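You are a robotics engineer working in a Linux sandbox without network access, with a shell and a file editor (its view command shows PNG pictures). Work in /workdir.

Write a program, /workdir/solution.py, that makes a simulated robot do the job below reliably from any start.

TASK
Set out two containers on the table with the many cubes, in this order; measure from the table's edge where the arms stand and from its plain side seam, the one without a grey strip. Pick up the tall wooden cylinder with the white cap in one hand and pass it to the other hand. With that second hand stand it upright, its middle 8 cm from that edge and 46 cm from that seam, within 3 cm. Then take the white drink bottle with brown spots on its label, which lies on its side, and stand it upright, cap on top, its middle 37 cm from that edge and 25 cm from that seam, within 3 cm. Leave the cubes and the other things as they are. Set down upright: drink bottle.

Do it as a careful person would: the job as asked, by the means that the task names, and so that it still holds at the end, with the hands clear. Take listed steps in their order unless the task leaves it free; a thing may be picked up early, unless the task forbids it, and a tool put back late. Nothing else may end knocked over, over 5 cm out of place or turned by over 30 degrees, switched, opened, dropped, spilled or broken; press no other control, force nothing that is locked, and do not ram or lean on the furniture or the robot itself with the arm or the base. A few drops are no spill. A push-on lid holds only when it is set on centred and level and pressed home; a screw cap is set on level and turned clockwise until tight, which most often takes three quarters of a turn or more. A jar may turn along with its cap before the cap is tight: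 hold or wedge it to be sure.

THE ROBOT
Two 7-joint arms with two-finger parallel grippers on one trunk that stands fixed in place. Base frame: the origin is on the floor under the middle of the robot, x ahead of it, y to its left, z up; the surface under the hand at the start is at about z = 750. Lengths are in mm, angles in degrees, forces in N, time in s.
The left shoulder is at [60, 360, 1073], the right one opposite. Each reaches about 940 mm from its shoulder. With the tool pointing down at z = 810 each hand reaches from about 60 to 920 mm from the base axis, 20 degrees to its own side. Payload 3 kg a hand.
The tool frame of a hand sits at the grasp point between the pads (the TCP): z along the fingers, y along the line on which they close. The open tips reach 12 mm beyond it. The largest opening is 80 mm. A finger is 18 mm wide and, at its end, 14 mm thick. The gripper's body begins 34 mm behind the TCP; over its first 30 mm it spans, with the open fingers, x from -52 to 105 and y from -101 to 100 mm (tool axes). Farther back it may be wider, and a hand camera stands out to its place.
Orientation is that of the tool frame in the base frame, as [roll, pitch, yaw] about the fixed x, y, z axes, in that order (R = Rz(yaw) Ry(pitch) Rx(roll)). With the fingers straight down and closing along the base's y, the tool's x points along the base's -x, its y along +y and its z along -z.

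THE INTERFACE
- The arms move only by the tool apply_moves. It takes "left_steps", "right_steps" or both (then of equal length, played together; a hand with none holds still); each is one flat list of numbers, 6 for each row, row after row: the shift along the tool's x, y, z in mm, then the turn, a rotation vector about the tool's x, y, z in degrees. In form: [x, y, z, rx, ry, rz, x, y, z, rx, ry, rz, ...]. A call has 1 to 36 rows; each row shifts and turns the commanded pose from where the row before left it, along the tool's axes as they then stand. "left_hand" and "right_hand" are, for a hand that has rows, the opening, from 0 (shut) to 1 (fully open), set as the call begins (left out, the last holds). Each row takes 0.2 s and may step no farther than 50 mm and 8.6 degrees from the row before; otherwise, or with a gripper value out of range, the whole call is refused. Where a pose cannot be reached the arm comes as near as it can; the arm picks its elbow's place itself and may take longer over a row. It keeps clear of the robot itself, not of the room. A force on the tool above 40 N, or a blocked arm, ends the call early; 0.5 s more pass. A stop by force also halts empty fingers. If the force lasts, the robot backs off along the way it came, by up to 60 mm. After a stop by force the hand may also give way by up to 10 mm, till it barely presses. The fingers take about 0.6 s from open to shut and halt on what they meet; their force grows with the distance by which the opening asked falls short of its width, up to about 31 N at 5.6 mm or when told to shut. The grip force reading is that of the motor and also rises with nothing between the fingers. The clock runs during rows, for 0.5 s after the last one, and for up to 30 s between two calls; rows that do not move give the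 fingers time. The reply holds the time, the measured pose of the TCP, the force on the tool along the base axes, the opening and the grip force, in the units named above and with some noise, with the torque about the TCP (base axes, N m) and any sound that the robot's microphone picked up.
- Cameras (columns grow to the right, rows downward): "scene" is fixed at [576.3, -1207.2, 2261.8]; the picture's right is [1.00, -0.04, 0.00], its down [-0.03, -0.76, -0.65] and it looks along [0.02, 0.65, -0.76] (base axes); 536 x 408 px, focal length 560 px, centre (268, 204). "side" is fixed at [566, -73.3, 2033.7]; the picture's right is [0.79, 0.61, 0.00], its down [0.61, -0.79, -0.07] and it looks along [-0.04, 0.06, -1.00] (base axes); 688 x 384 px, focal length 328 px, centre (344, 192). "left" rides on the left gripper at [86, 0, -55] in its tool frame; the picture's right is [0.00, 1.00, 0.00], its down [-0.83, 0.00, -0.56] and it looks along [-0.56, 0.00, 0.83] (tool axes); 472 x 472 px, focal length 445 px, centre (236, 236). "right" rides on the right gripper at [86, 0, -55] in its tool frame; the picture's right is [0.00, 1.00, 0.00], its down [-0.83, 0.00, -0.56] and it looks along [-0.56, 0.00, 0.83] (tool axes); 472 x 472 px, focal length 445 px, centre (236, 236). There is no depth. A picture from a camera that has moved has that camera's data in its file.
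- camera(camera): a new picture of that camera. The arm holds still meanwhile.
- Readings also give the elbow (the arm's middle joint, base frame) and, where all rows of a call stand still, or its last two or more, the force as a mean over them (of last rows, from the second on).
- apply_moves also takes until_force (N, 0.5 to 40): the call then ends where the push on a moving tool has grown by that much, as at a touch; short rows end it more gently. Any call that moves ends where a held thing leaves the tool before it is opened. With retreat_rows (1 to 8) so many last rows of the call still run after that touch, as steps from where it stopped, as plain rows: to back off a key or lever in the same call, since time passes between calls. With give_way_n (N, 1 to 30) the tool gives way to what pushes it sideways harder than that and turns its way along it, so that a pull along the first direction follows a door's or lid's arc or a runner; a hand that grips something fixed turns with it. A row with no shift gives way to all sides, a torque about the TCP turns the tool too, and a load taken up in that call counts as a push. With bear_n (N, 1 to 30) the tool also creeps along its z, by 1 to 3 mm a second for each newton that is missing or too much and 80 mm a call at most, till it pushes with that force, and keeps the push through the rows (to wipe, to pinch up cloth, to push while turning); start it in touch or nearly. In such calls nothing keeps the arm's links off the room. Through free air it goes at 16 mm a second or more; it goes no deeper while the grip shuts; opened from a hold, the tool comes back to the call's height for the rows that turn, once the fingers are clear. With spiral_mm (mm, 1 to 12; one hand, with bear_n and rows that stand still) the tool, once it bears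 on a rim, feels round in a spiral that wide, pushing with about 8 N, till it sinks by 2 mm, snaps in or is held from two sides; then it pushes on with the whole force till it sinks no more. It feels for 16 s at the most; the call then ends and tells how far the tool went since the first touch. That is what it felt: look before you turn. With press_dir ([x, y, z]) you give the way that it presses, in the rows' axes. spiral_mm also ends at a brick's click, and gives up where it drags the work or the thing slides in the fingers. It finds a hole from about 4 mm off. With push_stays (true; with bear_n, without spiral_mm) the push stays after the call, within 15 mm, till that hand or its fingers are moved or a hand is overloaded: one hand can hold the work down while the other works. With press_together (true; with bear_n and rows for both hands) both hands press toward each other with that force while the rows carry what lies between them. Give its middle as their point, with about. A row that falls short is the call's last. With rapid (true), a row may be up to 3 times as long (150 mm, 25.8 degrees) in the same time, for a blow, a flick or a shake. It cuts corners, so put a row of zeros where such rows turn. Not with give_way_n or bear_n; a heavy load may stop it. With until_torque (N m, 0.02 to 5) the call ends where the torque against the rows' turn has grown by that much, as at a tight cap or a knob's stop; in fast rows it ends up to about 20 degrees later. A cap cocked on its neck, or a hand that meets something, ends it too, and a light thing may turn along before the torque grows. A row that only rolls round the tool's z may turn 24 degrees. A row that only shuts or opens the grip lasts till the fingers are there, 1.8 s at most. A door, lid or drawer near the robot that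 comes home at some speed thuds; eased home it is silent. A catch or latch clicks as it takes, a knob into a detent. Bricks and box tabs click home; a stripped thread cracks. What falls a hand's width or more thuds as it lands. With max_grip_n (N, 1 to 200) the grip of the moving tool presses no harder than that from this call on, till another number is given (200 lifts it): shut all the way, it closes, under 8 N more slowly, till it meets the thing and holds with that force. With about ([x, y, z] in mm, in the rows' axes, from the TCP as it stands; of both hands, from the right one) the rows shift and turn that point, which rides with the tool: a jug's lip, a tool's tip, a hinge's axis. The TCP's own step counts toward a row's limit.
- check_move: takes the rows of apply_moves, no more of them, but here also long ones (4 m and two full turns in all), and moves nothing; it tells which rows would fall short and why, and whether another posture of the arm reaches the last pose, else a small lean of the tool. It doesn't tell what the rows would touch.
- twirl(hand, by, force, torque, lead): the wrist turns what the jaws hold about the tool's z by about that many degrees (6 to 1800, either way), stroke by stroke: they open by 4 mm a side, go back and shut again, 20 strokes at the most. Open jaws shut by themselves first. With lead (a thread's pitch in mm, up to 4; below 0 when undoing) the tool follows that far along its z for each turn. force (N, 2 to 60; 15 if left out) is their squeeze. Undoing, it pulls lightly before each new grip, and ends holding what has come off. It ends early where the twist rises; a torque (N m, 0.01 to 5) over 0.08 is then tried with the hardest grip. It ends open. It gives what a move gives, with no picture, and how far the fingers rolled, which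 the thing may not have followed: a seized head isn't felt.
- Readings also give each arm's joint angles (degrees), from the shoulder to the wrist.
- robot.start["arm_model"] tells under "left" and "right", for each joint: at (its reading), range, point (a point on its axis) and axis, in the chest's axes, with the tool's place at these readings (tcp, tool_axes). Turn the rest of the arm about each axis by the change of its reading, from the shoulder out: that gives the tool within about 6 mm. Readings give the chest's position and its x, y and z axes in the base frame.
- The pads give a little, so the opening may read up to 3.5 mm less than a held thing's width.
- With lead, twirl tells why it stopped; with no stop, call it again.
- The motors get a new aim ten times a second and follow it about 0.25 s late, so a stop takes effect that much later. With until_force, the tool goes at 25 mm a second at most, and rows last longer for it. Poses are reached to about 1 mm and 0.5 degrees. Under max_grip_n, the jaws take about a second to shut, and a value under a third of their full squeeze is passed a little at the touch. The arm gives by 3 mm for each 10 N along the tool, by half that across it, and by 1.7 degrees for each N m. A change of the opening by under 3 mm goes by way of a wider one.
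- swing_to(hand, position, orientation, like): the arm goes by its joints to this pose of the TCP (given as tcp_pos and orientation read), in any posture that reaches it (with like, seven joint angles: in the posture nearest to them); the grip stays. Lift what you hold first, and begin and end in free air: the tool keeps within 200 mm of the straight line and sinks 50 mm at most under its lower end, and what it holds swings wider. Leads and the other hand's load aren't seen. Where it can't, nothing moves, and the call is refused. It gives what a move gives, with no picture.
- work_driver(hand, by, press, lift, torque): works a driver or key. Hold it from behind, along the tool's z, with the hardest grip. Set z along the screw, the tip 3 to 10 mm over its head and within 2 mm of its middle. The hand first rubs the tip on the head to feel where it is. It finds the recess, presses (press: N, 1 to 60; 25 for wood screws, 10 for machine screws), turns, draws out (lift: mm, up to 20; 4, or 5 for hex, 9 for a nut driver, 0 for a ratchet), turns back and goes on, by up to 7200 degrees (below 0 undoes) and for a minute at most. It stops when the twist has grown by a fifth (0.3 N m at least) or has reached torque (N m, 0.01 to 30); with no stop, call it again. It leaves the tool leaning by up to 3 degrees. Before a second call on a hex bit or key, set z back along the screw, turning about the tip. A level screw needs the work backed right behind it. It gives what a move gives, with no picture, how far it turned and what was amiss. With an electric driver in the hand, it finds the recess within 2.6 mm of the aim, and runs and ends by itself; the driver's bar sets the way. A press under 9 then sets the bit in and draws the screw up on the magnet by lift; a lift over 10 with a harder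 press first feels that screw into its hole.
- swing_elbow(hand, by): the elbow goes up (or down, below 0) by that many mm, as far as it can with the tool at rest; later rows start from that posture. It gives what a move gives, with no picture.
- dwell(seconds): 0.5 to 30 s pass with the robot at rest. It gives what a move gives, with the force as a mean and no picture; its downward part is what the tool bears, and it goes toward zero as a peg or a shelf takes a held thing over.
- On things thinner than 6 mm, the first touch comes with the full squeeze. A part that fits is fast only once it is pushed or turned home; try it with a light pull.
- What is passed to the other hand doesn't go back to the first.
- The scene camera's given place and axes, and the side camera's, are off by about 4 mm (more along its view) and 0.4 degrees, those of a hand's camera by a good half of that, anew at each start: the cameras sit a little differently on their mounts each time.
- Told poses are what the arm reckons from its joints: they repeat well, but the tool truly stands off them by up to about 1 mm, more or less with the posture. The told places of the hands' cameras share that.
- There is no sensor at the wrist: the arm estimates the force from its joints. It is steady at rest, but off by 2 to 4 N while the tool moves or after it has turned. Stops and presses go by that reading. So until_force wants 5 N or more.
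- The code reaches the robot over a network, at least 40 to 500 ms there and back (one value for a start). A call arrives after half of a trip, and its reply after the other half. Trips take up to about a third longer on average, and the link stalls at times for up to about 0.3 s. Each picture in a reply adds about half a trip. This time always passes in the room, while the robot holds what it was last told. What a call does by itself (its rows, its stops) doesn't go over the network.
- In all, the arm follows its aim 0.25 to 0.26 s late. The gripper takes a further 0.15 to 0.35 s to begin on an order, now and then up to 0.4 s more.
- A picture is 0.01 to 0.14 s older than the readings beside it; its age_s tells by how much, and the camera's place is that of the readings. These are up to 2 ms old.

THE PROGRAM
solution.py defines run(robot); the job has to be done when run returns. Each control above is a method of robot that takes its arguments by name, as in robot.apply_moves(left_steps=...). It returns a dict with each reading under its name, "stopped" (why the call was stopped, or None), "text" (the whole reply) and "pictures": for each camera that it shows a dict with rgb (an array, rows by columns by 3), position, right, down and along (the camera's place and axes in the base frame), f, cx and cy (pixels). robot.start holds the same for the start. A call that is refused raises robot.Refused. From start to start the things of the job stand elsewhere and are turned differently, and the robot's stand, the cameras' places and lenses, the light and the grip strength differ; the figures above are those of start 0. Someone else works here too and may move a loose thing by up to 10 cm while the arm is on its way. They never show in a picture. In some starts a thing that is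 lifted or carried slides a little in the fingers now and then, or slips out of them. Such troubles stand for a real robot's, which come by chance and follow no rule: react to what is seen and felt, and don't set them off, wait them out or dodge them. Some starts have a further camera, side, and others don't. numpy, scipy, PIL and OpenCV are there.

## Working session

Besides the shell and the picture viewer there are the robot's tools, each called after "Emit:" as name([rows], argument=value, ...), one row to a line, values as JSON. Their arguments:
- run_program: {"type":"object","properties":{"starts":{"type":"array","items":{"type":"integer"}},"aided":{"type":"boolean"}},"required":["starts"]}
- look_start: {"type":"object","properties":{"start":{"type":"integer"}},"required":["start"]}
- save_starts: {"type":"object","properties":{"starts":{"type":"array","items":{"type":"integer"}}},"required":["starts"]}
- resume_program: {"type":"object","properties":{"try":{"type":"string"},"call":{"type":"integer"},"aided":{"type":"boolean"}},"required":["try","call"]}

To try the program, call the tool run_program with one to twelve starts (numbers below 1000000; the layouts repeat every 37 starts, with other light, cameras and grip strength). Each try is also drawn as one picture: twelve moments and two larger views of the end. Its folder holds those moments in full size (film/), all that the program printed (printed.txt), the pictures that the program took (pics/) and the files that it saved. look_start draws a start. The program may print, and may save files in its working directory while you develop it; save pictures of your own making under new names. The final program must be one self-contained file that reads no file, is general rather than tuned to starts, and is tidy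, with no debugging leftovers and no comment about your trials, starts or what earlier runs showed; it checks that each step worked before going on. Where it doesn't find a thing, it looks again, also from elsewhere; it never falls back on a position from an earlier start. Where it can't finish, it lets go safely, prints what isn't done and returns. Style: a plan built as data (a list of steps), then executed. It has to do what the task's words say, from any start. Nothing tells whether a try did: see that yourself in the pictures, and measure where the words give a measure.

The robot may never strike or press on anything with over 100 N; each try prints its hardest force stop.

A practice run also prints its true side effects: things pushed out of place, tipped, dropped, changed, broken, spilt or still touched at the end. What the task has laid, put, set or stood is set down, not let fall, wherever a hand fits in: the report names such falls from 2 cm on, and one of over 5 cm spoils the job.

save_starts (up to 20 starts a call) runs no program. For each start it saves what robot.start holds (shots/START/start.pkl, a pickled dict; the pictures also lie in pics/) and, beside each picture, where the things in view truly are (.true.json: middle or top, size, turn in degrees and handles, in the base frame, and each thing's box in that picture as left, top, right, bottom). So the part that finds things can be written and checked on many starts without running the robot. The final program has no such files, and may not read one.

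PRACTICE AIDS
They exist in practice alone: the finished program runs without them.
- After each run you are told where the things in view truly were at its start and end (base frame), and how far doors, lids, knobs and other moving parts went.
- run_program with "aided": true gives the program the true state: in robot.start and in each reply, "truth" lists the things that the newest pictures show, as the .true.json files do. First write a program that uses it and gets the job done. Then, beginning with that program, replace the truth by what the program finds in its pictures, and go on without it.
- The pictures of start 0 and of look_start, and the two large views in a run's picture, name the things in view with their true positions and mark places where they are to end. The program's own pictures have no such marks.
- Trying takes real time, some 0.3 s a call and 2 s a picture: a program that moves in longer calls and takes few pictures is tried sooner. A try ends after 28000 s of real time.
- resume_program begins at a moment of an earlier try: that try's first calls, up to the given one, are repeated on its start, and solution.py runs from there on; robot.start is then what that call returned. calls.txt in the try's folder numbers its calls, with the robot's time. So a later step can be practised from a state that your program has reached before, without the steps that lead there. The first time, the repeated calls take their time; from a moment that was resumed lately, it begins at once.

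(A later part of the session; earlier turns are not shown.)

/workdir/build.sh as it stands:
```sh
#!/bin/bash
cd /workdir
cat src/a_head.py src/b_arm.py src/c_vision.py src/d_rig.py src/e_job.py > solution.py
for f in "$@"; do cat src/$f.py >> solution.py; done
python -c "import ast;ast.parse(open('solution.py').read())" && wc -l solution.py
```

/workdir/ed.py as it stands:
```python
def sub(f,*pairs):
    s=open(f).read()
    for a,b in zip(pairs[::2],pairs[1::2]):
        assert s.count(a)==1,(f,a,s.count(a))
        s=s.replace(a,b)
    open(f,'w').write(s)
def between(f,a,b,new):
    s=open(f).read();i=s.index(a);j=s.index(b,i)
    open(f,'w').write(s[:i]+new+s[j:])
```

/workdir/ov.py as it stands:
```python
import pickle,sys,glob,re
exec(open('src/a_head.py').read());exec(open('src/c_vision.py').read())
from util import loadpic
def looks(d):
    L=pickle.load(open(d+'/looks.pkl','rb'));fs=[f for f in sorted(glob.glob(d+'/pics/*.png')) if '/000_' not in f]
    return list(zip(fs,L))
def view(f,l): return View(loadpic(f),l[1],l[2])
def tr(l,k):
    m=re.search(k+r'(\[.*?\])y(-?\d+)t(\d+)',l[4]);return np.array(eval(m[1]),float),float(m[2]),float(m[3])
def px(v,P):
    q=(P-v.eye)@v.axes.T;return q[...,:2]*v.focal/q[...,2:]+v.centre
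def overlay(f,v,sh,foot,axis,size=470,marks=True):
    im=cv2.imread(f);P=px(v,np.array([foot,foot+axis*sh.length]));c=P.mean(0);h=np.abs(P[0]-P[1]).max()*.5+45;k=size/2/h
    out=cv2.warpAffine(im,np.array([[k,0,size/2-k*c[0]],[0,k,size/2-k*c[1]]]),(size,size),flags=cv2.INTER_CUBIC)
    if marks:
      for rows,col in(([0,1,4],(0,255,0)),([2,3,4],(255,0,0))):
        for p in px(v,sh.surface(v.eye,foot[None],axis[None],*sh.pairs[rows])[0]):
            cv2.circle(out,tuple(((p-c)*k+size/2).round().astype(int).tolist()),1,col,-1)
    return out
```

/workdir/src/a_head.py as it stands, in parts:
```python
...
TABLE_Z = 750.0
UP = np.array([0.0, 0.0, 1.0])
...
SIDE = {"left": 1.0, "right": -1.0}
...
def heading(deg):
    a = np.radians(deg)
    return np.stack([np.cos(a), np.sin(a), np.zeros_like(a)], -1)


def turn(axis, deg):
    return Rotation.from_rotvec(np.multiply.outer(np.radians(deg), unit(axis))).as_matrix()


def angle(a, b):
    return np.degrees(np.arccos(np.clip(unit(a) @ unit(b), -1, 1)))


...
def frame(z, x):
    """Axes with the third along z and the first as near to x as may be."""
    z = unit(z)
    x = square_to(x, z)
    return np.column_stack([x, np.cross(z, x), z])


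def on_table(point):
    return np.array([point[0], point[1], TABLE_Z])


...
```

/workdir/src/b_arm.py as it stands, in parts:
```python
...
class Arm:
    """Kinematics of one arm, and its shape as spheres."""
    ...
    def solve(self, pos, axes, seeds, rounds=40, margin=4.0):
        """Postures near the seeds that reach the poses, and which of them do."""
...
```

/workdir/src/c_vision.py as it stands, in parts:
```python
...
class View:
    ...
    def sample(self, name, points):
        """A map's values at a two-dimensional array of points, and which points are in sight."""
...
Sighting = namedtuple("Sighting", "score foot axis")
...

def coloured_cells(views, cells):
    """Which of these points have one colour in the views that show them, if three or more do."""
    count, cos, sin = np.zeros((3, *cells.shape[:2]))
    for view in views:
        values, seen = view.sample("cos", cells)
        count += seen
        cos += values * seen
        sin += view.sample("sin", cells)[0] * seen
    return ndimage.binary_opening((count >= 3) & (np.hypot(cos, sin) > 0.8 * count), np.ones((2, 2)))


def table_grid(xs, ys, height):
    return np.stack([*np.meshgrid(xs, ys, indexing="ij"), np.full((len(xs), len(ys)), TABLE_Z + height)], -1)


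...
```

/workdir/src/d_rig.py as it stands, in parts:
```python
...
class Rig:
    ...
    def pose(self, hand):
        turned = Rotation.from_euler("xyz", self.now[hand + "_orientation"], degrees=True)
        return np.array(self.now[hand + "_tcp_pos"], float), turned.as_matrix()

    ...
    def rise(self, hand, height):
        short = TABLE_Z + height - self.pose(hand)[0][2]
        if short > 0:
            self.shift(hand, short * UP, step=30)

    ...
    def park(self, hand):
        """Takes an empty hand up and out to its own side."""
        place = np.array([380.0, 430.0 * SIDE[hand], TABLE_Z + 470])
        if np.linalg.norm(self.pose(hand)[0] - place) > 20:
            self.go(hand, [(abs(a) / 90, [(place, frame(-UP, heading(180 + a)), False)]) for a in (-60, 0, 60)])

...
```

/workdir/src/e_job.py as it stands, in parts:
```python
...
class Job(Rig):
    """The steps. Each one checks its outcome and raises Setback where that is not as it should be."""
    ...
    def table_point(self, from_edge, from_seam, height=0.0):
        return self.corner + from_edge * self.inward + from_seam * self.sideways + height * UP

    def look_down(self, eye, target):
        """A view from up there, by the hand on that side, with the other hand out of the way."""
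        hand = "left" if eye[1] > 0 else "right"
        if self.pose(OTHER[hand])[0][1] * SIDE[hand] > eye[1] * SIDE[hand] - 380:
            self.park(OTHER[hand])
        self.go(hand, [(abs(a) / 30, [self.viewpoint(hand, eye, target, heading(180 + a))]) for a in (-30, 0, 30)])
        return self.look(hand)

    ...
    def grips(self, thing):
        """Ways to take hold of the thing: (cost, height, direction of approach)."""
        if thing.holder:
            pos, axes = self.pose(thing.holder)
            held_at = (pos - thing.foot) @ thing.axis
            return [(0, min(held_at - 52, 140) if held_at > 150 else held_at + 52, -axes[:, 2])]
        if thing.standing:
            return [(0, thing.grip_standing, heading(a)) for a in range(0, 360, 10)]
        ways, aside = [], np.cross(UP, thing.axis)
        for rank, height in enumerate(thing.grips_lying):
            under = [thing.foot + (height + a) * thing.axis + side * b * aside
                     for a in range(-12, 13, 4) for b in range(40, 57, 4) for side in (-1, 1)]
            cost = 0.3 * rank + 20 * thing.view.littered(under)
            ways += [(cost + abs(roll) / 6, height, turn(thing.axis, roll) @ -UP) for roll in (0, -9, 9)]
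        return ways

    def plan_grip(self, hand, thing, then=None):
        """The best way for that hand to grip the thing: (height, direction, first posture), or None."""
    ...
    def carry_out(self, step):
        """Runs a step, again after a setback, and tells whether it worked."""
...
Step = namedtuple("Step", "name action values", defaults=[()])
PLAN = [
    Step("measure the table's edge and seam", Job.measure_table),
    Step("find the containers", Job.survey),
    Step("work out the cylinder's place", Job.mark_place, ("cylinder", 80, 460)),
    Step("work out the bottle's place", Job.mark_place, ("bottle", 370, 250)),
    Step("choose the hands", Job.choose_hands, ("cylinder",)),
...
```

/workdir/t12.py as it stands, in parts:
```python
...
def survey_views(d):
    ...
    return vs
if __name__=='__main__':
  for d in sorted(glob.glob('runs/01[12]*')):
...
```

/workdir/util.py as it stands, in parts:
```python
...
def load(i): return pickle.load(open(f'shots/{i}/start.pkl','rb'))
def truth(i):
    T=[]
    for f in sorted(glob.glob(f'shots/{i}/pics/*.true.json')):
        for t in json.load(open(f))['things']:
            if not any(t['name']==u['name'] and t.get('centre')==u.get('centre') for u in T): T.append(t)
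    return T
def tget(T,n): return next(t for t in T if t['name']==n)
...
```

```bash
cd /workdir; ls shots | tr '\n' ' '; cat util.py; sed -n '/== stand the cylinder/,/== pick up the bottle/p' runs/012_start13/log.txt | cut -c1-200 | head -40; python - <<'EOF'
import pickle,json,glob
s=pickle.load(open('shots/13/start.pkl','rb'));print(s.keys())
f=glob.glob('shots/13/pics/*scene*.true.json')[0];T=json.load(open(f));print(type(T));T=T['things'] if isinstance(T,dict) else T
for t in T:
    if 'cube' not in t['name']:print(t)
EOF
```

```text
0 1 10 1000 1001 1002 11 12 13 14 15 16 17 18 19 2 20 21 22 23 24 25 26 27 28 29 3 30 31 32 33 34 35 36 37 38 39 4 5 5003 6 7 77777 8 9 import pickle,cv2,numpy as np,json,glob
def load(i): return pickle.load(open(f'shots/{i}/start.pkl','rb'))
def truth(i):
    T=[]
    for f in sorted(glob.glob(f'shots/{i}/pics/*.true.json')):
        for t in json.load(open(f))['things']:
            if not any(t['name']==u['name'] and t.get('centre')==u.get('centre') for u in T): T.append(t)
    return T
def tget(T,n): return next(t for t in T if t['name']==n)
def proj(p,P):
    d=np.asarray(P,float)-np.asarray(p['position'])
    z=d@np.asarray(p['along'])
    return np.stack([p['cx']+p['f']*(d@np.asarray(p['right']))/z,p['cy']+p['f']*(d@np.asarray(p['down']))/z],-1),z
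def ortho(p,x0,x1,y0,y1,res=1.0,z=750):
    # picture: up = +x, left = +y
    xs=np.arange(x1,x0,-res);ys=np.arange(y1,y0,-res)
    X,Y=np.meshgrid(xs,ys,indexing='ij')
    uv,d=proj(p,np.stack([X,Y,np.full_like(X,z)],-1))
    uv[d<=0]=-10
    return cv2.remap(p['rgb'],(uv[...,0]-.5).astype('f4'),(uv[...,1]-.5).astype('f4'),cv2.INTER_LINEAR)
def loadpic(path):
    p=json.load(open(path.replace('.png','.json')))
    p={k:(np.array(v) if isinstance(v,list) else v) for k,v in p.items()}
    p['rgb']=cv2.imread(path)[:,:,::-1].copy()
    return p
== stand the cylinder at its place 76.9 cpu 13
route 1 ends [93, 95]
   swing r 78.8 [427, -244, 1124] q [-3, -24, 0, 141, 45, 85, 14] dq 2 w 79.9 w[471, -3, 988]y169t1 h[414, -57, 779]y-129t90 
   swing r 80.7 [380, -430, 1220] q [-13, -42, 0, 135, 0, 87, -13] dq 0 w 79.9 w[471, -3, 988]y169t1 h[414, -57, 779]y-129t90 
route 2 ends [56, 51]
   swing l 82.8 [344, -35, 1024] q [2, 9, 30, 131, 66, 86, 16] dq 1 w 50.5 w[352, -37, 1010]y115t26 h[414, -57, 779]y-129t90 
   swing l 84.5 [291, 43, 1017] q [12, 9, 27, 122, 26, 102, 2] dq 1 w 50.5 w[298, 35, 1005]y60t34 h[414, -57, 779]y-129t90 
   swing l 86.0 [276, 128, 983] q [25, 13, 25, 124, -5, 111, -7] dq 2 w 50.5 w[279, 121, 969]y24t20 h[414, -57, 779]y-129t90 
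   swing l 87.7 [327, 158, 1001] q [40, 17, 20, 126, -36, 120, -16] dq 0 w 50.5 w[327, 156, 985]y-11t1 h[414, -57, 779]y-129t90 
SETBACK the right hand can't get to where it is needed
   dwell r 91.7 [380, -430, 1220] q [-13, -42, 0, 134, 0, 87, -13]  w 79.9 w[327, 156, 985]y-11t1 h[414, -57, 779]y-129t90 
recovered
route 1 ends [51, 51]
   swing l 92.8 [327, 158, 1001] q [40, 17, 20, 126, -36, 120, -16] dq 0 w 50.5 w[327, 156, 985]y-11t1 h[414, -57, 779]y-129t90 
SETBACK the right hand can't get to where it is needed
   dwell r 96.7 [380, -430, 1220] q [-13, -42, 0, 134, 0, 87, -13]  w 79.9 w[327, 156, 985]y-11t1 h[414, -57, 779]y-129t90 
recovered
route 1 ends [51, 53]
   swing l 98.5 [329, 159, 1001] q [33, 25, 10, 112, -10, 129, -3] dq 0 w 50.5 w[330, 157, 985]y29t1 h[414, -57, 779]y-129t90 
SETBACK the right hand can't get to where it is needed
look right eye [294, -431, 1274] along [0.57, 0.0, -0.82]
FOLLOW right cylinder sc -0.00 mid [327.2, 160.6, 989.8] axis [0.002, -0.004, 1.0] tilt 0.3 apart 0.2 | w[330, 157, 985]y29t1 h[414, -57, 779]y-129t90
   rows l 102.4 [328, 159, 918] q [33, 34, 10, 112, -10, 120, -1]  w 50.5 w[329, 157, 902]y29t0 h[414, -57, 779]y-129t90 
   rows l 105.6 [328, 159, 884] q [34, 38, 9, 111, -11, 117, 0]  w 50.5 w[330, 157, 868]y29t0 h[414, -57, 779]y-129t90 stopped in row 13 (left hand): the force on the tool changed by as much as was as
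look right eye [294, -431, 1274] along [0.57, 0.0, -0.82]
FOLLOW right cylinder sc -0.00 mid [326.7, 161.0, 872.8] axis [-0.001, 0.004, 1.0] tilt 0.2 apart 0.2 | w[330, 157, 868]y29t0 h[414, -57, 779]y-129t90
   rows l 107.2 [328, 159, 884] q [34, 38, 9, 111, -11, 117, 0]  w 79.9 w[329, 157, 868]y29t0 h[414, -57, 779]y-129t90 
   rows l 109.0 [380, 98, 891] q [36, 48, 9, 90, -11, 128, -1]  w 79.9 w[329, 157, 868]y29t0 h[414, -57, 779]y-129t90 
   rows l 110.8 [380, 98, 1031] q [35, 35, 10, 90, -10, 140, -3]  w 79.9 w[329, 157, 868]y29t0 h[414, -57, 779]y-129t90 
look right eye [294, -431, 1274] along [0.57, 0.0, -0.82]
FOLLOW right cylinder sc -0.00 mid [327.0, 160.3, 870.0] axis [0.0, 0.0, 1.0] tilt 0.0 apart 0.1 | w[329, 157, 868]y29t0 h[414, -57, 779]y-129t90
SETBACK the cylinder does not stand where it was set down
   dwell r 113.8 [380, -430, 1220] q [-13, -42, 0, 134, 0, 87, -13]  w 79.9 w[329, 157, 868]y29t0 h[414, -57, 779]y-129t90 
   rows l 115.6 [438, 29, 1039] q [40, 56, 10, 52, -14, 157, -5]  w 79.9 w[329, 157, 868]y29t0 h[414, -57, 779]y-129t90 
   rows l 117.2 [438, 29, 1150] q [44, 59, 7, 31, -28, 175, -22]  w 79.9 w[329, 157, 868]y29t0 h[414, -57, 779]y-129t90 
recovered
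route 1 ends [2, 148]
   swing l 119.6 [529, 93, 1084] q [24, 56, 25, 39, -27, 155, -63] dq 2 w 79.9 w[329, 157, 868]y29t0 h[414, -57, 779]y-129t90 
   swing l 121.4 [598, 133, 1052] q [6, 53, 38, 48, -24, 134, -106] dq 1 w 79.9 w[329, 157, 868]y29t0 h[414, -57, 779]y-129t90 
   swing l 123.1 [660, 161, 1070] q [-12, 49, 51, 58, -20, 114, -148] dq 0 w 79.9 w[329, 157, 868]y29t0 h[414, -57, 779]y-129t90 
dict_keys(['stopped', 'text', 'clock', 'left_tcp_pos', 'left_orientation', 'left_ft_force', 'left_wrist_torque', 'left_grip_width', 'left_grip_force', 'left_joint angles', 'left_elbow', 'right_tcp_pos', 'right_orientation', 'right_ft_force', 'right_wrist_torque', 'right_grip_width', 'right_grip_force', 'right_joint angles', 'right_elbow', 'chest position', 'chest axes', 'pictures', 'arm_model'])
<class 'dict'>
{'name': 'wooden cylinder', 'centre': [848.0, -42.0, 868.0], 'size': [52.0, 52.0, 236.0], 'yaw': 141.0, 'tilt': 0, 'foot_top_z': [750.0, 986.0], 'box': [144, 95, 173, 159]}
{'name': 'middle table', 'top': [680.0, 100.0, 750.0], 'size': [780.0, 820.0], 'yaw': 90.0}
{'name': 'hazelnut drink bottle', 'centre': [414.0, -57.0, 779.0], 'size': [59.0, 59.0, 162.0], 'yaw': -129.0, 'tilt': 90, 'foot_top_z': [737.0, 820.0], 'box': [275, 161, 314, 202]}
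{'name': 'toy rolling pin', 'centre': [427.0, 267.0, 770.0], 'size': [41.0, 41.0, 100.0], 'yaw': -21.0, 'tilt': 90, 'foot_top_z': [747.0, 794.0], 'box': [217, 239, 257, 274]}
{'name': 'rolling pin handle', 'centre': [427.0, 267.0, 770.0], 'moves': 'turns', 'axis': [0.36, 0.93, 0.0], 'pivot': [427.0, 267.0, 770.0], 'now': 0.0, 'shut_open': [0.0, 360.0], 'box': [200, 232, 271, 283]}
{'name': 'glue bottle', 'centre': [570.0, 211.0, 774.0], 'size': [49.0, 49.0, 170.0], 'yaw': -88.0, 'tilt': 90, 'foot_top_z': [744.0, 804.0], 'box': [171, 209, 231, 241]}
{'name': 'yellow spindle', 'centre': [557.0, 430.0, 811.0], 'size': [46.0, 46.0, 123.0], 'yaw': 90.0, 'tilt': 0, 'foot_top_z': [750.0, 873.0], 'box': [134, 251, 165, 301]}
```

```bash
cd /workdir; cat > t13.py <<'EOF'
from t12 import *
def tall3(views, dark, share, agree, low):
    xs, ys = np.arange(150, 1150, 7.0), np.arange(-900, 900, 7.0)
    heights = np.arange(13, 260, 12)
    top = np.zeros((len(xs), len(ys))); filled = np.zeros_like(top)
    for n, h in enumerate(heights, 1):
        cells = table_grid(xs, ys, h)
        count, cos, sin, bare = np.zeros((4, *top.shape))
        for view in views:
            values, seen = view.sample("cos", cells)
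            count += seen; cos += values*seen; sin += view.sample("sin", cells)[0]*seen
            bare += seen & (view.sample("coloured", cells)[0] < 0.3) & (view.sample("light", cells)[0] > dark)
        filled += (count >= 3) & (bare == 0)
        same = ndimage.binary_opening((count >= 3) & (np.hypot(cos, sin) > agree * count), np.ones((2, 2)))
        if h > low:
            top[same & (filled >= share * n)] = h
    labels, number = ndimage.label(ndimage.binary_dilation(top > 0,iterations=2))
    rods = []
    for label in range(1, number + 1):
        cells = table_grid(xs, ys, 0)[(labels == label)&(top>0)]
        foot = cells.mean(0)
        rods.append((np.round(foot[:2]).astype(int).tolist(), int(top[labels == label].max()), int(np.linalg.norm(cells - foot, axis=1).max()), len(cells)))
    return rods
for d in sorted(glob.glob('runs/01[12]*')):
    vs=survey_views(d)
    print(d)
    for a in ((-0.1,0.5,0.8,90),(-0.1,0.7,0.8,90),(-0.1,0.6,0.7,90),(-0.07,0.7,0.7,90),(-0.07,0.85,0.6,90)):
        print('  ',a,tall3(vs,*a))
EOF
python t13.py; python - <<'EOF'
from util import *
for i in range(37):
    T=truth(i);t=tget(T,'middle table')['top'];c=tget(T,'wooden cylinder')
    print(i,t[:2],np.subtract(c['centre'],t)[:2]+(680,100),c['tilt'],end=' | ')
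EOF
```

```text
runs/011_start0
   (-0.1, 0.5, 0.8, 90) [([557, 434], 133, 26, 35), ([794, 376], 133, 27, 34)]
   (-0.1, 0.7, 0.8, 90) [([557, 433], 133, 27, 30), ([794, 377], 133, 27, 33)]
   (-0.1, 0.6, 0.7, 90) [([420, 271], 133, 31, 26), ([557, 434], 145, 26, 33), ([793, 377], 133, 29, 35)]
   (-0.07, 0.7, 0.7, 90) [([420, 269], 133, 32, 23), ([557, 434], 145, 26, 32), ([792, 377], 133, 31, 36)]
   (-0.07, 0.85, 0.6, 90) [([429, 286], 121, 48, 26), ([542, 325], 97, 0, 1), ([560, 434], 145, 24, 27), ([797, 377], 145, 32, 42)]
runs/011_start14
   (-0.1, 0.5, 0.8, 90) [([561, 133], 133, 26, 35), ([798, 78], 145, 31, 31)]
   (-0.1, 0.7, 0.8, 90) [([561, 133], 133, 26, 35), ([800, 80], 133, 30, 28)]
   (-0.1, 0.6, 0.7, 90) [([422, -32], 133, 25, 21), ([546, 28], 97, 4, 4), ([561, 130], 145, 29, 41), ([801, 80], 145, 30, 29)]
   (-0.07, 0.7, 0.7, 90) [([422, -32], 133, 25, 21), ([546, 28], 97, 4, 4), ([561, 130], 145, 29, 41), ([799, 75], 145, 30, 36)]
   (-0.07, 0.85, 0.6, 90) [([422, -32], 133, 25, 22), ([527, 28], 253, 26, 10), ([558, 131], 145, 33, 49), ([804, 83], 145, 30, 39)]
runs/012_start0
   (-0.1, 0.5, 0.8, 90) [([556, 434], 133, 23, 35), ([794, 375], 133, 28, 34)]
   (-0.1, 0.7, 0.8, 90) [([556, 434], 133, 23, 34), ([794, 375], 133, 28, 34)]
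   (-0.1, 0.6, 0.7, 90) [([419, 272], 133, 30, 30), ([555, 433], 133, 30, 39), ([792, 375], 133, 30, 41)]
   (-0.07, 0.7, 0.7, 90) [([419, 272], 133, 31, 29), ([554, 431], 133, 34, 40), ([792, 375], 133, 30, 41)]
   (-0.07, 0.85, 0.6, 90) [([423, 277], 133, 63, 43), ([540, 327], 97, 5, 3), ([558, 435], 145, 30, 35), ([797, 377], 157, 35, 57)]
runs/012_start1
   (-0.1, 0.5, 0.8, 90) [([553, 227], 145, 23, 32), ([785, 173], 157, 29, 31)]
   (-0.1, 0.7, 0.8, 90) [([554, 227], 145, 23, 31), ([786, 174], 157, 28, 30)]
   (-0.1, 0.6, 0.7, 90) [([421, 67], 145, 37, 42), ([552, 226], 157, 32, 43), ([538, 126], 109, 4, 4), ([789, 175], 157, 36, 38)]
   (-0.07, 0.7, 0.7, 90) [([421, 67], 145, 37, 42), ([552, 226], 157, 32, 43), ([538, 126], 109, 4, 4), ([789, 174], 157, 37, 39)]
   (-0.07, 0.85, 0.6, 90) [([422, 66], 145, 59, 65), ([415, 217], 97, 13, 11), ([552, 225], 157, 33, 41), ([542, 122], 121, 9, 9), ([796, 182], 169, 63, 69), ([948, -78], 97, 3, 2)]
runs/012_start13
   (-0.1, 0.5, 0.8, 90) [([562, 434], 133, 24, 34), ([799, 376], 145, 30, 40)]
   (-0.1, 0.7, 0.8, 90) [([561, 434], 133, 23, 32), ([799, 377], 145, 28, 37)]
   (-0.1, 0.6, 0.7, 90) [([424, 269], 133, 30, 31), ([561, 434], 145, 28, 37), ([547, 327], 97, 5, 3), ([801, 377], 145, 32, 42)]
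   (-0.07, 0.7, 0.7, 90) [([424, 268], 133, 31, 29), ([562, 434], 145, 28, 38), ([547, 330], 97, 5, 3), ([801, 376], 145, 31, 44)]
   (-0.07, 0.85, 0.6, 90) [([432, 283], 133, 52, 40), ([562, 433], 145, 22, 29), ([549, 328], 97, 3, 2), ([804, 377], 157, 36, 49)]
runs/012_start14
   (-0.1, 0.5, 0.8, 90) [([561, 133], 133, 25, 36), ([798, 77], 145, 31, 32)]
   (-0.1, 0.7, 0.8, 90) [([561, 133], 133, 26, 35), ([800, 80], 133, 30, 28)]
   (-0.1, 0.6, 0.7, 90) [([422, -32], 133, 25, 21), ([546, 28], 97, 4, 4), ([561, 130], 145, 29, 41), ([799, 78], 145, 32, 31)]
   (-0.07, 0.7, 0.7, 90) [([422, -32], 133, 25, 21), ([546, 28], 97, 4, 4), ([561, 130], 145, 29, 41), ([799, 76], 145, 31, 35)]
   (-0.07, 0.85, 0.6, 90) [([422, -32], 133, 25, 21), ([527, 30], 253, 27, 11), ([558, 131], 145, 34, 48), ([806, 82], 157, 39, 46)]
runs/012_start16
   (-0.1, 0.5, 0.8, 90) [([558, 234], 133, 26, 35), ([788, 175], 133, 22, 22)]
   (-0.1, 0.7, 0.8, 90) [([558, 234], 133, 24, 30), ([787, 176], 133, 21, 17)]
   (-0.1, 0.6, 0.7, 90) [([422, 65], 121, 23, 19), ([556, 232], 133, 29, 36), ([787, 175], 133, 23, 21)]
   (-0.07, 0.7, 0.7, 90) [([423, 64], 121, 24, 17), ([556, 231], 133, 32, 34), ([790, 176], 133, 29, 26)]
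   (-0.07, 0.85, 0.6, 90) [([428, 66], 109, 51, 21), ([557, 231], 145, 29, 25), ([791, 179], 145, 31, 26)]
runs/012_start6
   (-0.1, 0.5, 0.8, 90) [([556, 434], 133, 23, 34), ([789, 375], 133, 27, 28)]
   (-0.1, 0.7, 0.8, 90) [([556, 434], 133, 23, 34), ([787, 376], 133, 28, 22)]
   (-0.1, 0.6, 0.7, 90) [([418, 268], 133, 31, 18), ([555, 431], 145, 29, 38), ([542, 325], 97, 0, 1), ([787, 375], 133, 28, 30)]
   (-0.07, 0.7, 0.7, 90) [([419, 269], 121, 29, 15), ([554, 432], 145, 29, 39), ([542, 325], 97, 0, 1), ([789, 375], 133, 29, 34)]
   (-0.07, 0.85, 0.6, 90) [([429, 290], 121, 46, 18), ([558, 435], 145, 30, 34), ([784, 376], 157, 44, 30)]
0 [680.0, 100.0] [657. -54.] 0 | 1 [680.0, -100.0] [958. -53.] 0 | 2 [680.0, 150.0] [901. -43.] 0 | 3 [730.0, 100.0] [661. -57.] 0 | 4 [680.0, 100.0] [ 609. -120.] 0 | 5 [680.0, 0.0] [941. -25.] 0 | 6 [680.0, 100.0] [864. -84.] 0 | 7 [680.0, 50.0] [890. -52.] 0 | 8 [680.0, 50.0] [660. -57.] 0 | 9 [680.0, 100.0] [ 633. -175.] 0 | 10 [680.0, 150.0] [900. -72.] 0 | 11 [680.0, 100.0] [ 638. -164.] 0 | 12 [730.0, 50.0] [811. -54.] 0 | 13 [680.0, 100.0] [848. -42.] 0 | 14 [680.0, -200.0] [973. -64.] 0 | 15 [680.0, 50.0] [ 867. -108.] 0 | 16 [680.0, -100.0] [957. -61.] 0 | 17 [680.0, 50.0] [887. -25.] 0 | 18 [680.0, 150.0] [ 804. -117.] 0 | 19 [680.0, 50.0] [909. -94.] 0 | 20 [680.0, 50.0] [817. -61.] 0 | 21 [680.0, 150.0] [603.   3.] 0 | 22 [680.0, 100.0] [872. -49.] 0 | 23 [680.0, 50.0] [ 636. -128.] 0 | 24 [680.0, 50.0] [871. -97.] 0 | 25 [680.0, 100.0] [681. -61.] 0 | 26 [680.0, 100.0] [888.  -8.] 0 | 27 [680.0, 0.0] [944. -35.] 0 | 28 [680.0, 50.0] [915. -32.] 0 | 29 [680.0, 50.0] [843. -20.] 0 | 30 [680.0, 100.0] [ 662. -109.] 0 | 31 [680.0, 150.0] [816. -77.] 0 | 32 [680.0, 100.0] [927. -78.] 0 | 33 [680.0, 100.0] [623. -33.] 0 | 34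 [680.0, 100.0] [836. -52.] 0 | 35 [680.0, 0.0] [934.  -2.] 0 | 36 [680.0, 0.0] [942. -12.] 0 | 
```

```bash
cd /workdir; python - <<'EOF'
s=open('src/c_vision.py').read()
i=s.index('def coloured_cells')
s=s[:i]+'''def agreement(views, cells):
    """Of the points that three or more views show: which are bare table in none of them,
    and which have one and the same colour in all."""
    count, bare, cos, sin = np.zeros((4, *cells.shape[:2]))
    for view in views:
        coloured, seen = view.sample("coloured", cells)
        count += seen
        bare += seen & (coloured < 0.3) & (view.sample("light", cells)[0] > -0.1)
        cos += seen * view.sample("cos", cells)[0]
        sin += seen * view.sample("sin", cells)[0]
    alike = (count >= 3) & (np.hypot(cos, sin) > 0.8 * count)
    return (count >= 3) & (bare == 0), ndimage.binary_opening(alike, np.ones((2, 2)))


def tall_things(views):
    """Upright rods (foot, top, radius) round whatever stands out above the litter: a coloured
    spot in the air with something under it. The rods leave room for a white cap on top."""
    cells = np.stack(np.meshgrid(np.arange(150, 1150, 7.0), np.arange(-900, 900, 7.0), [TABLE_Z]), -1)[:, :, 0]
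    top, filled = np.zeros((2, *cells.shape[:2]))
    for level, height in enumerate(range(13, 260, 12), 1):
        solid, alike = agreement(views, cells + height * UP)
        filled += solid
        if height > 90:
            top[alike & (filled >= level / 2)] = height
    labels, number = ndimage.label(ndimage.binary_dilation(top > 0, iterations=2))
    rods = []
    for label in range(1, number + 1):
        part = (labels == label) & (top > 0)
        foot = cells[part].mean(0)
        radius = max(25.0, np.linalg.norm(cells[part] - foot, axis=1).max()) + 8
        rods.append((foot, foot + (top[part].max() + 40 - radius) * UP, radius))
    return rods
'''
open('src/c_vision.py','w').write(s)
EOF
cat > t14.py <<'EOF'
from t12 import *
for d in sorted(glob.glob('runs/01[12]*')):
    print(d,[(np.round(b).tolist(),round(r)) for a,b,r in tall_things(survey_views(d))])
EOF
python t14.py
cat > fake.py <<'EOF'
"""Offline kinematic stand-in for planning tests (no pictures)."""
import sys,pickle,copy,time,io,contextlib
src=''.join(open(f'/workdir/src/{n}.py').read() for n in ('a_head','b_arm','c_vision','d_rig','e_job'))
exec(compile(src,'sol','exec'))
import util
class Refused(Exception): pass
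class Fake:
    Refused=Refused
    def __init__(s,i):
        s.start=util.load(i);s.now={k:v for k,v in s.start.items()};s.arms={h:Arm(s.start,h) for h in SIDE};s.job=None;s.trace=[];s.short=0
        s.T=util.truth(i)
    def set(s,h,q):
        p,a=s.arms[h].pose(q);s.now=dict(s.now)
        s.now[h+'_joint angles']=list(np.ravel(q));s.now[h+'_tcp_pos']=p[0].tolist();s.now[h+'_orientation']=Rotation.from_matrix(a[0]).as_euler('xyz',degrees=True).tolist()
        s.trace.append((h,np.ravel(q)))
    def swing_to(s,hand,position,orientation,like):
        s.set(hand,np.array(like));s.now['stopped']=None;s.now['clock']+=1.7;return s.now
    def dwell(s,seconds): s.now['stopped']=None;return s.now
    def apply_moves(s,until_force=None,**k):
        s.now=dict(s.now);s.now['stopped']=None
        for h in SIDE:
            if h+'_hand' in k: s.now[h+'_grip_width']=80 if k[h+'_hand'] else s.width
            if h+'_steps' in k:
                p=np.array(s.now[h+'_tcp_pos']);a=Rotation.from_euler('xyz',s.now[h+'_orientation'],degrees=True).as_matrix()
                for r in np.reshape(k[h+'_steps'],(-1,6)):
                    s.now['clock']+=.2
                    if not r.any(): continue
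                    p=p+a@r[:3];a=a@Rotation.from_rotvec(r[3:],degrees=True).as_matrix()
                    q,ok=s.arms[h].solve(p[None],a[None],s.now[h+'_joint angles'],margin=1)
                    s.short+=not ok[0]
                    s.set(h,q[0])
                    for t in s.job.things:
                        if t.holder==h and until_force and (p+a@t.in_hand[0])[2]<750:
                            s.now['stopped']='touch';return s.now
        return s.now
class V:
    def littered(s,p): return 0.
    def disregard(s,p): pass
class FJob(Job):
    def look(s,hand,subject=None): return V()
    def measure_table(s):
        for h in SIDE: s.rise(h,420)
        s.look_down(np.array([420,-430,1330.]),on_table((420,-430)))
        t=util.tget(s.robot.T,'middle table')['top']
        s.corner=np.array([t[0]-430,t[1]-400,750.]);s.inward=heading(0.);s.sideways=heading(90.)
    def survey(s):
        s.look_down(s.table_point(150,760,650),s.table_point(500,520))
        for t in s.things: t.foot,t.axis=s.true[t.name]
        s.tall=[(s.table_point(307,730),s.table_point(307,730,140),33),(s.table_point(550,675),s.table_point(550,675,145),37)];s.litter=50.
    def search_near(s,thing,place,bearings,slope):
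        real=thing.shape.find
        thing.shape.find=lambda v,r: Sighting(.9,*s.true[thing.name])
        try: return Job.search_near(s,thing,place,bearings,slope)
        finally: thing.shape.find=real
    def follow(s,hand,thing,spread):
        pos,axes=s.pose(hand);eye=pos+axes@s.mounts[hand][0];al=(axes@s.mounts[hand][1])[:,2]
        ok=angle(thing.middle-eye,al)<35 or spread<10 or np.linalg.norm(thing.middle-pos)<250
        foot,axis=thing.foot,thing.axis
        if thing.holder and thing.name not in s.slid:
            s.slid.add(thing.name);a=s.pose(thing.holder)[1]
            R=turn(a[:,1],s.nr.uniform(-4,4));P=s.pose(thing.holder)[0];foot=P+R@(foot-P)-axis*s.nr.uniform(0,s.slide);axis=R@axis
        return Sighting(.9 if ok else 0,foot,axis),V()
    def take(s,hand,thing,*a):
        s.robot.width=2*thing.shape.radius-2;s.slid.discard(thing.name);Job.take(s,hand,thing,*a)
    def release(s,thing):
        Job.release(s,thing);s.true[thing.name]=(thing.foot,thing.axis)
def trial(i,seed=0,change=None,slide=5):
    r=Fake(i);j=FJob(r);r.job=j;j.slid=set();j.slide=slide;j.nr=np.random.default_rng(seed);j.rng=np.random.default_rng(seed)
    c=util.tget(r.T,'wooden cylinder')['centre'];b=np.array(util.tget(r.T,'hazelnut drink bottle')['centre'],float);ax=heading(-39.)
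    j.true={'cylinder':(on_table(c),UP),'bottle':(b-83*ax,ax)}
    if change: change(j)
    out=io.StringIO();res='ok';info=[]
    with contextlib.redirect_stdout(out):
        for st in PLAN:
            act=getattr(FJob,st.action.__name__)
            if not j.carry_out(Step(st.name,act,st.values)): res='FAILED '+st.name;break
    return res,out.getvalue().strip().split('\n'),r,j
if __name__=='__main__':
    for i in map(int,sys.argv[1:]):
        t=time.time();res,out,r,j=trial(i,i)
        print(i,res,'short',r.short,'clock',round(r.now['clock']),'cpu',round(time.time()-t),j.first_hand,out,flush=True)
EOF
export OMP_NUM_THREADS=1 OPENBLAS_NUM_THREADS=1; (python fake.py $(seq 0 18) > /tmp/a.txt 2>&1 & python fake.py $(seq 19 36) > /tmp/b.txt 2>&1; wait); cat /tmp/a.txt /tmp/b.txt | cut -c1-260
```

```text
runs/011_start0 [([794.0, 376.0, 887.0], 36), ([557.0, 434.0, 889.0], 34)]
runs/011_start14 [([798.0, 78.0, 896.0], 39), ([561.0, 133.0, 889.0], 34)]
runs/012_start0 [([794.0, 375.0, 886.0], 37), ([556.0, 434.0, 890.0], 33)]
runs/012_start1 [([785.0, 173.0, 909.0], 38), ([553.0, 227.0, 902.0], 33)]
runs/012_start13 [([799.0, 376.0, 897.0], 38), ([562.0, 434.0, 890.0], 33)]
runs/012_start14 [([798.0, 77.0, 896.0], 39), ([561.0, 133.0, 889.0], 34)]
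runs/012_start16 [([788.0, 175.0, 890.0], 33), ([558.0, 234.0, 889.0], 34)]
runs/012_start6 [([789.0, 375.0, 887.0], 36), ([556.0, 434.0, 890.0], 33)]
0 ok short 0 clock 107 cpu 11 right ['']
1 ok short 0 clock 105 cpu 9 right ['']
2 ok short 0 clock 103 cpu 10 right ['']
3 ok short 0 clock 106 cpu 9 right ['']
4 ok short 0 clock 104 cpu 7 right ['']
5 ok short 0 clock 108 cpu 10 right ['']
6 ok short 0 clock 107 cpu 10 right ['']
7 ok short 0 clock 106 cpu 9 right ['']
8 ok short 0 clock 105 cpu 10 right ['']
9 ok short 0 clock 104 cpu 9 right ['']
10 ok short 0 clock 104 cpu 10 right ['']
11 ok short 0 clock 101 cpu 10 right ['']
12 ok short 0 clock 108 cpu 10 right ['']
13 ok short 0 clock 107 cpu 10 right ['']
14 ok short 0 clock 104 cpu 10 right ['']
15 ok short 0 clock 108 cpu 10 right ['']
16 ok short 0 clock 101 cpu 10 right ['']
17 ok short 0 clock 110 cpu 10 right ['']
18 ok short 0 clock 105 cpu 7 right ['']
19 ok short 0 clock 108 cpu 11 right ['']
20 ok short 0 clock 108 cpu 10 right ['']
21 ok short 0 clock 102 cpu 9 right ['']
22 ok short 0 clock 104 cpu 7 right ['']
23 ok short 0 clock 102 cpu 7 right ['']
24 ok short 0 clock 107 cpu 10 right ['']
25 ok short 0 clock 104 cpu 8 right ['']
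26 ok short 0 clock 106 cpu 9 right ['']
27 ok short 0 clock 107 cpu 10 right ['']
28 ok short 0 clock 106 cpu 7 right ['']
29 ok short 0 clock 108 cpu 10 right ['']
30 ok short 0 clock 102 cpu 8 right ['']
31 ok short 0 clock 105 cpu 11 right ['']
32 ok short 0 clock 112 cpu 10 right ['']
33 ok short 0 clock 105 cpu 10 right ['']
34 ok short 0 clock 108 cpu 10 right ['']
35 ok short 0 clock 115 cpu 10 right ['']
36 ok short 0 clock 109 cpu 10 right ['']
```

```bash
cd /workdir; cat > fz.py <<'EOF'
from fake import *
mode=sys.argv[1]
def ch(j):
    n=j.nr;t=np.array(util.tget(j.robot.T,'middle table')['top'],float)
    c,b=j.true['cylinder'],j.true['bottle']
    if mode=='moved':
        d=lambda: n.uniform(40,100)*heading(n.uniform(0,360))
        a=heading(-39+n.uniform(-30,30));m=b[0]+83*b[1]+d()
        j.true={'cylinder':(c[0]+d(),UP),'bottle':(m-83*a,a)}
    if mode=='lying':
        a=heading(n.uniform(0,360));m=c[0]+26*UP+a*100
        a2=heading(n.uniform(0,360));m2=b[0]+83*b[1]
        j.true={'cylinder':(m-120*a,a),'bottle':(m2-83*a2,a2)}
    if mode=='lyingmid':
        a=heading(n.uniform(0,360));m=np.array([470+n.uniform(-80,80),n.uniform(-80,80)+ (t[1]-100)*.5+100,776])
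        j.true={'cylinder':(m-120*a,a),'bottle':(on_table(b[0]+83*b[1]+(0,-60,0)),UP)}
    j.was=dict(j.true)
for i in map(int,sys.argv[2:]):
    t=time.time();res,out,r,j=trial(i%37,i,ch,slide=30)
    print(mode,i,res,'short',r.short,'clock',round(r.now['clock']),'cpu',round(time.time()-t),j.first_hand,[(np.round(f+a*100).tolist(),np.round(a,1).tolist()) for f,a in j.was.values()] if out!=[''] else '',out,flush=True)
EOF
export OMP_NUM_THREADS=1 OPENBLAS_NUM_THREADS=1; (python fz.py moved $(seq 0 36) > /tmp/a.txt 2>&1 & (python fz.py lying $(seq 0 2 36); python fz.py lyingmid $(seq 1 2 30)) > /tmp/b.txt 2>&1; wait); cat /tmp/a.txt /tmp/b.txt | grep -v "short 0.*\[''\]" | cut -c1-520
```

```text
moved 5 FAILED pick up the cylinder short 0 clock 42 cpu 7 right [([995.0, -106.0, 850.0], [0.0, 0.0, 1.0]), ([342.0, -172.0, 779.0], [0.9, -0.4, 0.0])] ['pick up the cylinder: the cylinder is out of reach', 'pick up the cylinder: the cylinder is out of reach', 'pick up the cylinder: the cylinder is out of reach', 'pick up the cylinder: the cylinder is out of reach', 'pick up the cylinder: the cylinder is out of reach']
moved 27 FAILED pick up the cylinder short 0 clock 49 cpu 8 right [([998.0, -160.0, 850.0], [0.0, 0.0, 1.0]), ([472.0, -124.0, 779.0], [0.9, -0.5, 0.0])] ['pick up the cylinder: the cylinder is out of reach', 'pick up the cylinder: the cylinder is out of reach', 'pick up the cylinder: the cylinder is out of reach', 'pick up the cylinder: the cylinder is out of reach', 'pick up the cylinder: the cylinder is out of reach']
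moved 28 FAILED pick up the cylinder short 0 clock 48 cpu 8 right [([955.0, -69.0, 850.0], [0.0, 0.0, 1.0]), ([439.0, -205.0, 779.0], [1.0, -0.3, 0.0])] ['pick up the cylinder: the cylinder is out of reach', 'pick up the cylinder: the cylinder is out of reach', 'pick up the cylinder: the cylinder is out of reach', 'pick up the cylinder: the cylinder is out of reach', 'pick up the cylinder: the cylinder is out of reach']
moved 35 FAILED pick up the cylinder short 0 clock 46 cpu 6 right [([1013.0, -47.0, 850.0], [0.0, 0.0, 1.0]), ([487.0, -197.0, 779.0], [0.7, -0.8, 0.0])] ['pick up the cylinder: the cylinder is out of reach', 'pick up the cylinder: the cylinder is out of reach', 'pick up the cylinder: the cylinder is out of reach', 'pick up the cylinder: the cylinder is out of reach', 'pick up the cylinder: the cylinder is out of reach']
lying 2 FAILED pick up the cylinder short 0 clock 51 cpu 4 right [([895.0, 87.0, 776.0], [-0.1, 1.0, 0.0]), ([409.0, 9.0, 779.0], [-0.3, 1.0, 0.0])] ['pick up the cylinder: the cylinder is out of reach', 'pick up the cylinder: the cylinder is out of reach', 'pick up the cylinder: the cylinder is out of reach', 'pick up the cylinder: the cylinder is out of reach', 'pick up the cylinder: the cylinder is out of reach']
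lying 10 FAILED pick up the cylinder short 0 clock 41 cpu 5 right [([977.0, -44.0, 776.0], [1.0, -0.3, 0.0]), ([418.0, 9.0, 779.0], [0.3, 1.0, 0.0])] ['pick up the cylinder: the cylinder is out of reach', 'pick up the cylinder: the cylinder is out of reach', 'pick up the cylinder: the cylinder is out of reach', 'pick up the cylinder: the cylinder is out of reach', 'pick up the cylinder: the cylinder is out of reach']
lying 12 FAILED pick up the cylinder short 0 clock 56 cpu 5 right [([861.0, -24.0, 776.0], [-0.0, 1.0, 0.0]), ([480.0, -113.0, 779.0], [0.9, -0.3, 0.0])] ['pick up the cylinder: the cylinder is out of reach', 'pick up the cylinder: the cylinder is out of reach', 'pick up the cylinder: the cylinder is out of reach', 'pick up the cylinder: the cylinder is out of reach', 'pick up the cylinder: the cylinder is out of reach']
lying 14 FAILED pick up the cylinder short 0 clock 56 cpu 4 right [([1012.0, -434.0, 776.0], [0.5, -0.9, 0.0]), ([403.0, -344.0, 779.0], [-0.6, 0.8, 0.0])] ['pick up the cylinder: the cylinder is out of reach', 'pick up the cylinder: the cylinder is out of reach', 'pick up the cylinder: the cylinder is out of reach', 'pick up the cylinder: the cylinder is out of reach', 'pick up the cylinder: the cylinder is out of reach']
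lying 28 FAILED pick up the cylinder short 0 clock 53 cpu 4 right [([963.0, -146.0, 776.0], [0.6, -0.8, 0.0]), ([427.0, -118.0, 779.0], [0.7, -0.7, 0.0])] ['pick up the cylinder: the cylinder is out of reach', 'pick up the cylinder: the cylinder is out of reach', 'pick up the cylinder: the cylinder is out of reach', 'pick up the cylinder: the cylinder is out of reach', 'pick up the cylinder: the cylinder is out of reach']
lying 32 FAILED pick up the cylinder short 0 clock 41 cpu 5 right [([970.0, -10.0, 776.0], [0.5, 0.8, 0.0]), ([399.0, -64.0, 779.0], [-0.9, -0.4, 0.0])] ['pick up the cylinder: the cylinder is out of reach', 'pick up the cylinder: the cylinder is out of reach', 'pick up the cylinder: the cylinder is out of reach', 'pick up the cylinder: the cylinder is out of reach', 'pick up the cylinder: the cylinder is out of reach']
lying 34 FAILED pick up the cylinder short 0 clock 41 cpu 4 right [([916.0, -50.0, 776.0], [1.0, 0.0, 0.0]), ([426.0, -69.0, 779.0], [0.7, -0.7, 0.0])] ['pick up the cylinder: the cylinder is out of reach', 'pick up the cylinder: the cylinder is out of reach', 'pick up the cylinder: the cylinder is out of reach', 'pick up the cylinder: the cylinder is out of reach', 'pick up the cylinder: the cylinder is out of reach']
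lying 36 FAILED pick up the cylinder short 0 clock 49 cpu 5 right [([976.0, -39.0, 776.0], [0.4, 0.9, 0.0]), ([400.0, -147.0, 779.0], [-0.8, 0.6, 0.0])] ['pick up the cylinder: the cylinder is out of reach', 'pick up the cylinder: the cylinder is out of reach', 'pick up the cylinder: the cylinder is out of reach', 'pick up the cylinder: the cylinder is out of reach', 'pick up the cylinder: the cylinder is out of reach']
```

```bash
cd /workdir; cat > t15.py <<'EOF'
from fake import *
r=Fake(5);a=r.arms['right'];print(a.low,a.high)
rng=np.random.default_rng(0)
for P in [(955,-69),(995,-106),(1013,-47),(1040,-50),(1060,-200)]:
  for h in (186,140):
    row=[]
    for lean in (5,20,35,50):
        best=-1
        for up in (0,):
            dirs=heading(np.arange(-60,61,10.));l=np.radians(lean)
            ax=np.array([frame(d*np.cos(l)-UP*np.sin(l),UP) for d in dirs]);ax=np.repeat(ax,20,0)
            q=rng.uniform(np.maximum(a.low,[-80,-50,-80,40,-160,-20,-360]),np.minimum(a.high,[80,80,80,160,160,170,360]),(len(ax),7))
            q,ok=a.solve(np.array([*P,750+h+up]),ax,q,rounds=80)
            row.append((int(ok.sum()),int(q[ok,3].max()) if ok.any() else None))
    print(P,h,row)
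EOF
python t15.py
```

```text
[-164.  -99. -164.    6. -164.  -33. -209.] [164.  99. 164. 174. 164. 179. 119.]
(955, -69) 186 [(0, None), (0, None), (0, None), (0, None)]
(955, -69) 140 [(0, None), (0, None), (0, None), (0, None)]
(995, -106) 186 [(0, None), (0, None), (0, None), (0, None)]
(995, -106) 140 [(0, None), (0, None), (0, None), (0, None)]
(1013, -47) 186 [(0, None), (0, None), (0, None), (0, None)]
(1013, -47) 140 [(0, None), (0, None), (0, None), (0, None)]
(1040, -50) 186 [(0, None), (0, None), (0, None), (0, None)]
(1040, -50) 140 [(0, None), (0, None), (0, None), (0, None)]
(1060, -200) 186 [(0, None), (0, None), (0, None), (0, None)]
(1060, -200) 140 [(0, None), (0, None), (0, None), (0, None)]
```

```bash
cd /workdir; cat > t16.py <<'EOF'
from fake import *
r=Fake(5);j=FJob(r);r.job=j;j.true={'cylinder':(on_table((900,-100)),UP),'bottle':(np.array([400,-150,779.]),heading(0.))};j.measure_table();j.survey();j.park('left')
c=j.cylinder
for lean in (5,20,35):
  c.lean=lean
  for b in (0,18,30):
    best=None
    for d in range(880,960,5):
        c.foot=on_table(np.array([60,-360,0])+d*heading(float(b)))
        if j.plan_grip('right',c): best=d
    print(lean,b,best,round(np.hypot(best,137)))
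EOF
python t16.py
```

```text
5 0 935 945
5 18 935 945
5 30 935 945
20 0 935 945
20 18 935 945
20 30 935 945
35 0 935 945
35 18 935 945
35 30 935 945
```

```bash
cd /workdir; tail -32 src/c_vision.py | head -14; ls fake.py fz.py; grep -n "lean" src/*.py | grep -v "^src/e[0-9]\|exp_base\|plan.py\|kin.py"
```

```text
def agreement(views, cells):
    """Of the points that three or more views show: which are bare table in none of them,
    and which have one and the same colour in all."""
    count, bare, cos, sin = np.zeros((4, *cells.shape[:2]))
    for view in views:
        coloured, seen = view.sample("coloured", cells)
        count += seen
        bare += seen & (coloured < 0.3) & (view.sample("light", cells)[0] > -0.1)
        cos += seen * view.sample("cos", cells)[0]
        sin += seen * view.sample("sin", cells)[0]
    alike = (count >= 3) & (np.hypot(cos, sin) > 0.8 * count)
    return (count >= 3) & (bare == 0), ndimage.binary_opening(alike, np.ones((2, 2)))


fake.py
fz.py
src/d_rig.py:8:    def __init__(self, name, shape, lean, shy, grip_standing, grips_lying, plainest_from):
src/d_rig.py:10:        self.lean = lean                    # the fingers point this far toward the foot
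src/d_rig.py:44:        across, lean = square_to(across, self.axis), np.radians(self.lean)
src/d_rig.py:45:        axes = frame(across * np.cos(lean) - self.axis * np.sin(lean), self.axis)
src/e_job.py:16:        self.cylinder = Thing("cylinder", CYLINDER, lean=5, shy=3, grip_standing=186,
src/e_job.py:18:        self.bottle = Thing("bottle", BOTTLE, lean=12, shy=4, grip_standing=91,
```

```bash
cd /workdir; python - <<'EOF'
from ed import *
sub('src/e_job.py','''            return [(0, min(held_at - 52, 140) if held_at > 150 else held_at + 52, -axes[:, 2])]
''','''            height = min(held_at - 52, 140) if held_at > 150 else held_at + 52
            return [(abs(a) / 10, height, turn(thing.axis, a) @ -axes[:, 2]) for a in (0, -20, 20)]
''')
EOF
./build.sh z_dev
```

```text
1200 solution.py
```

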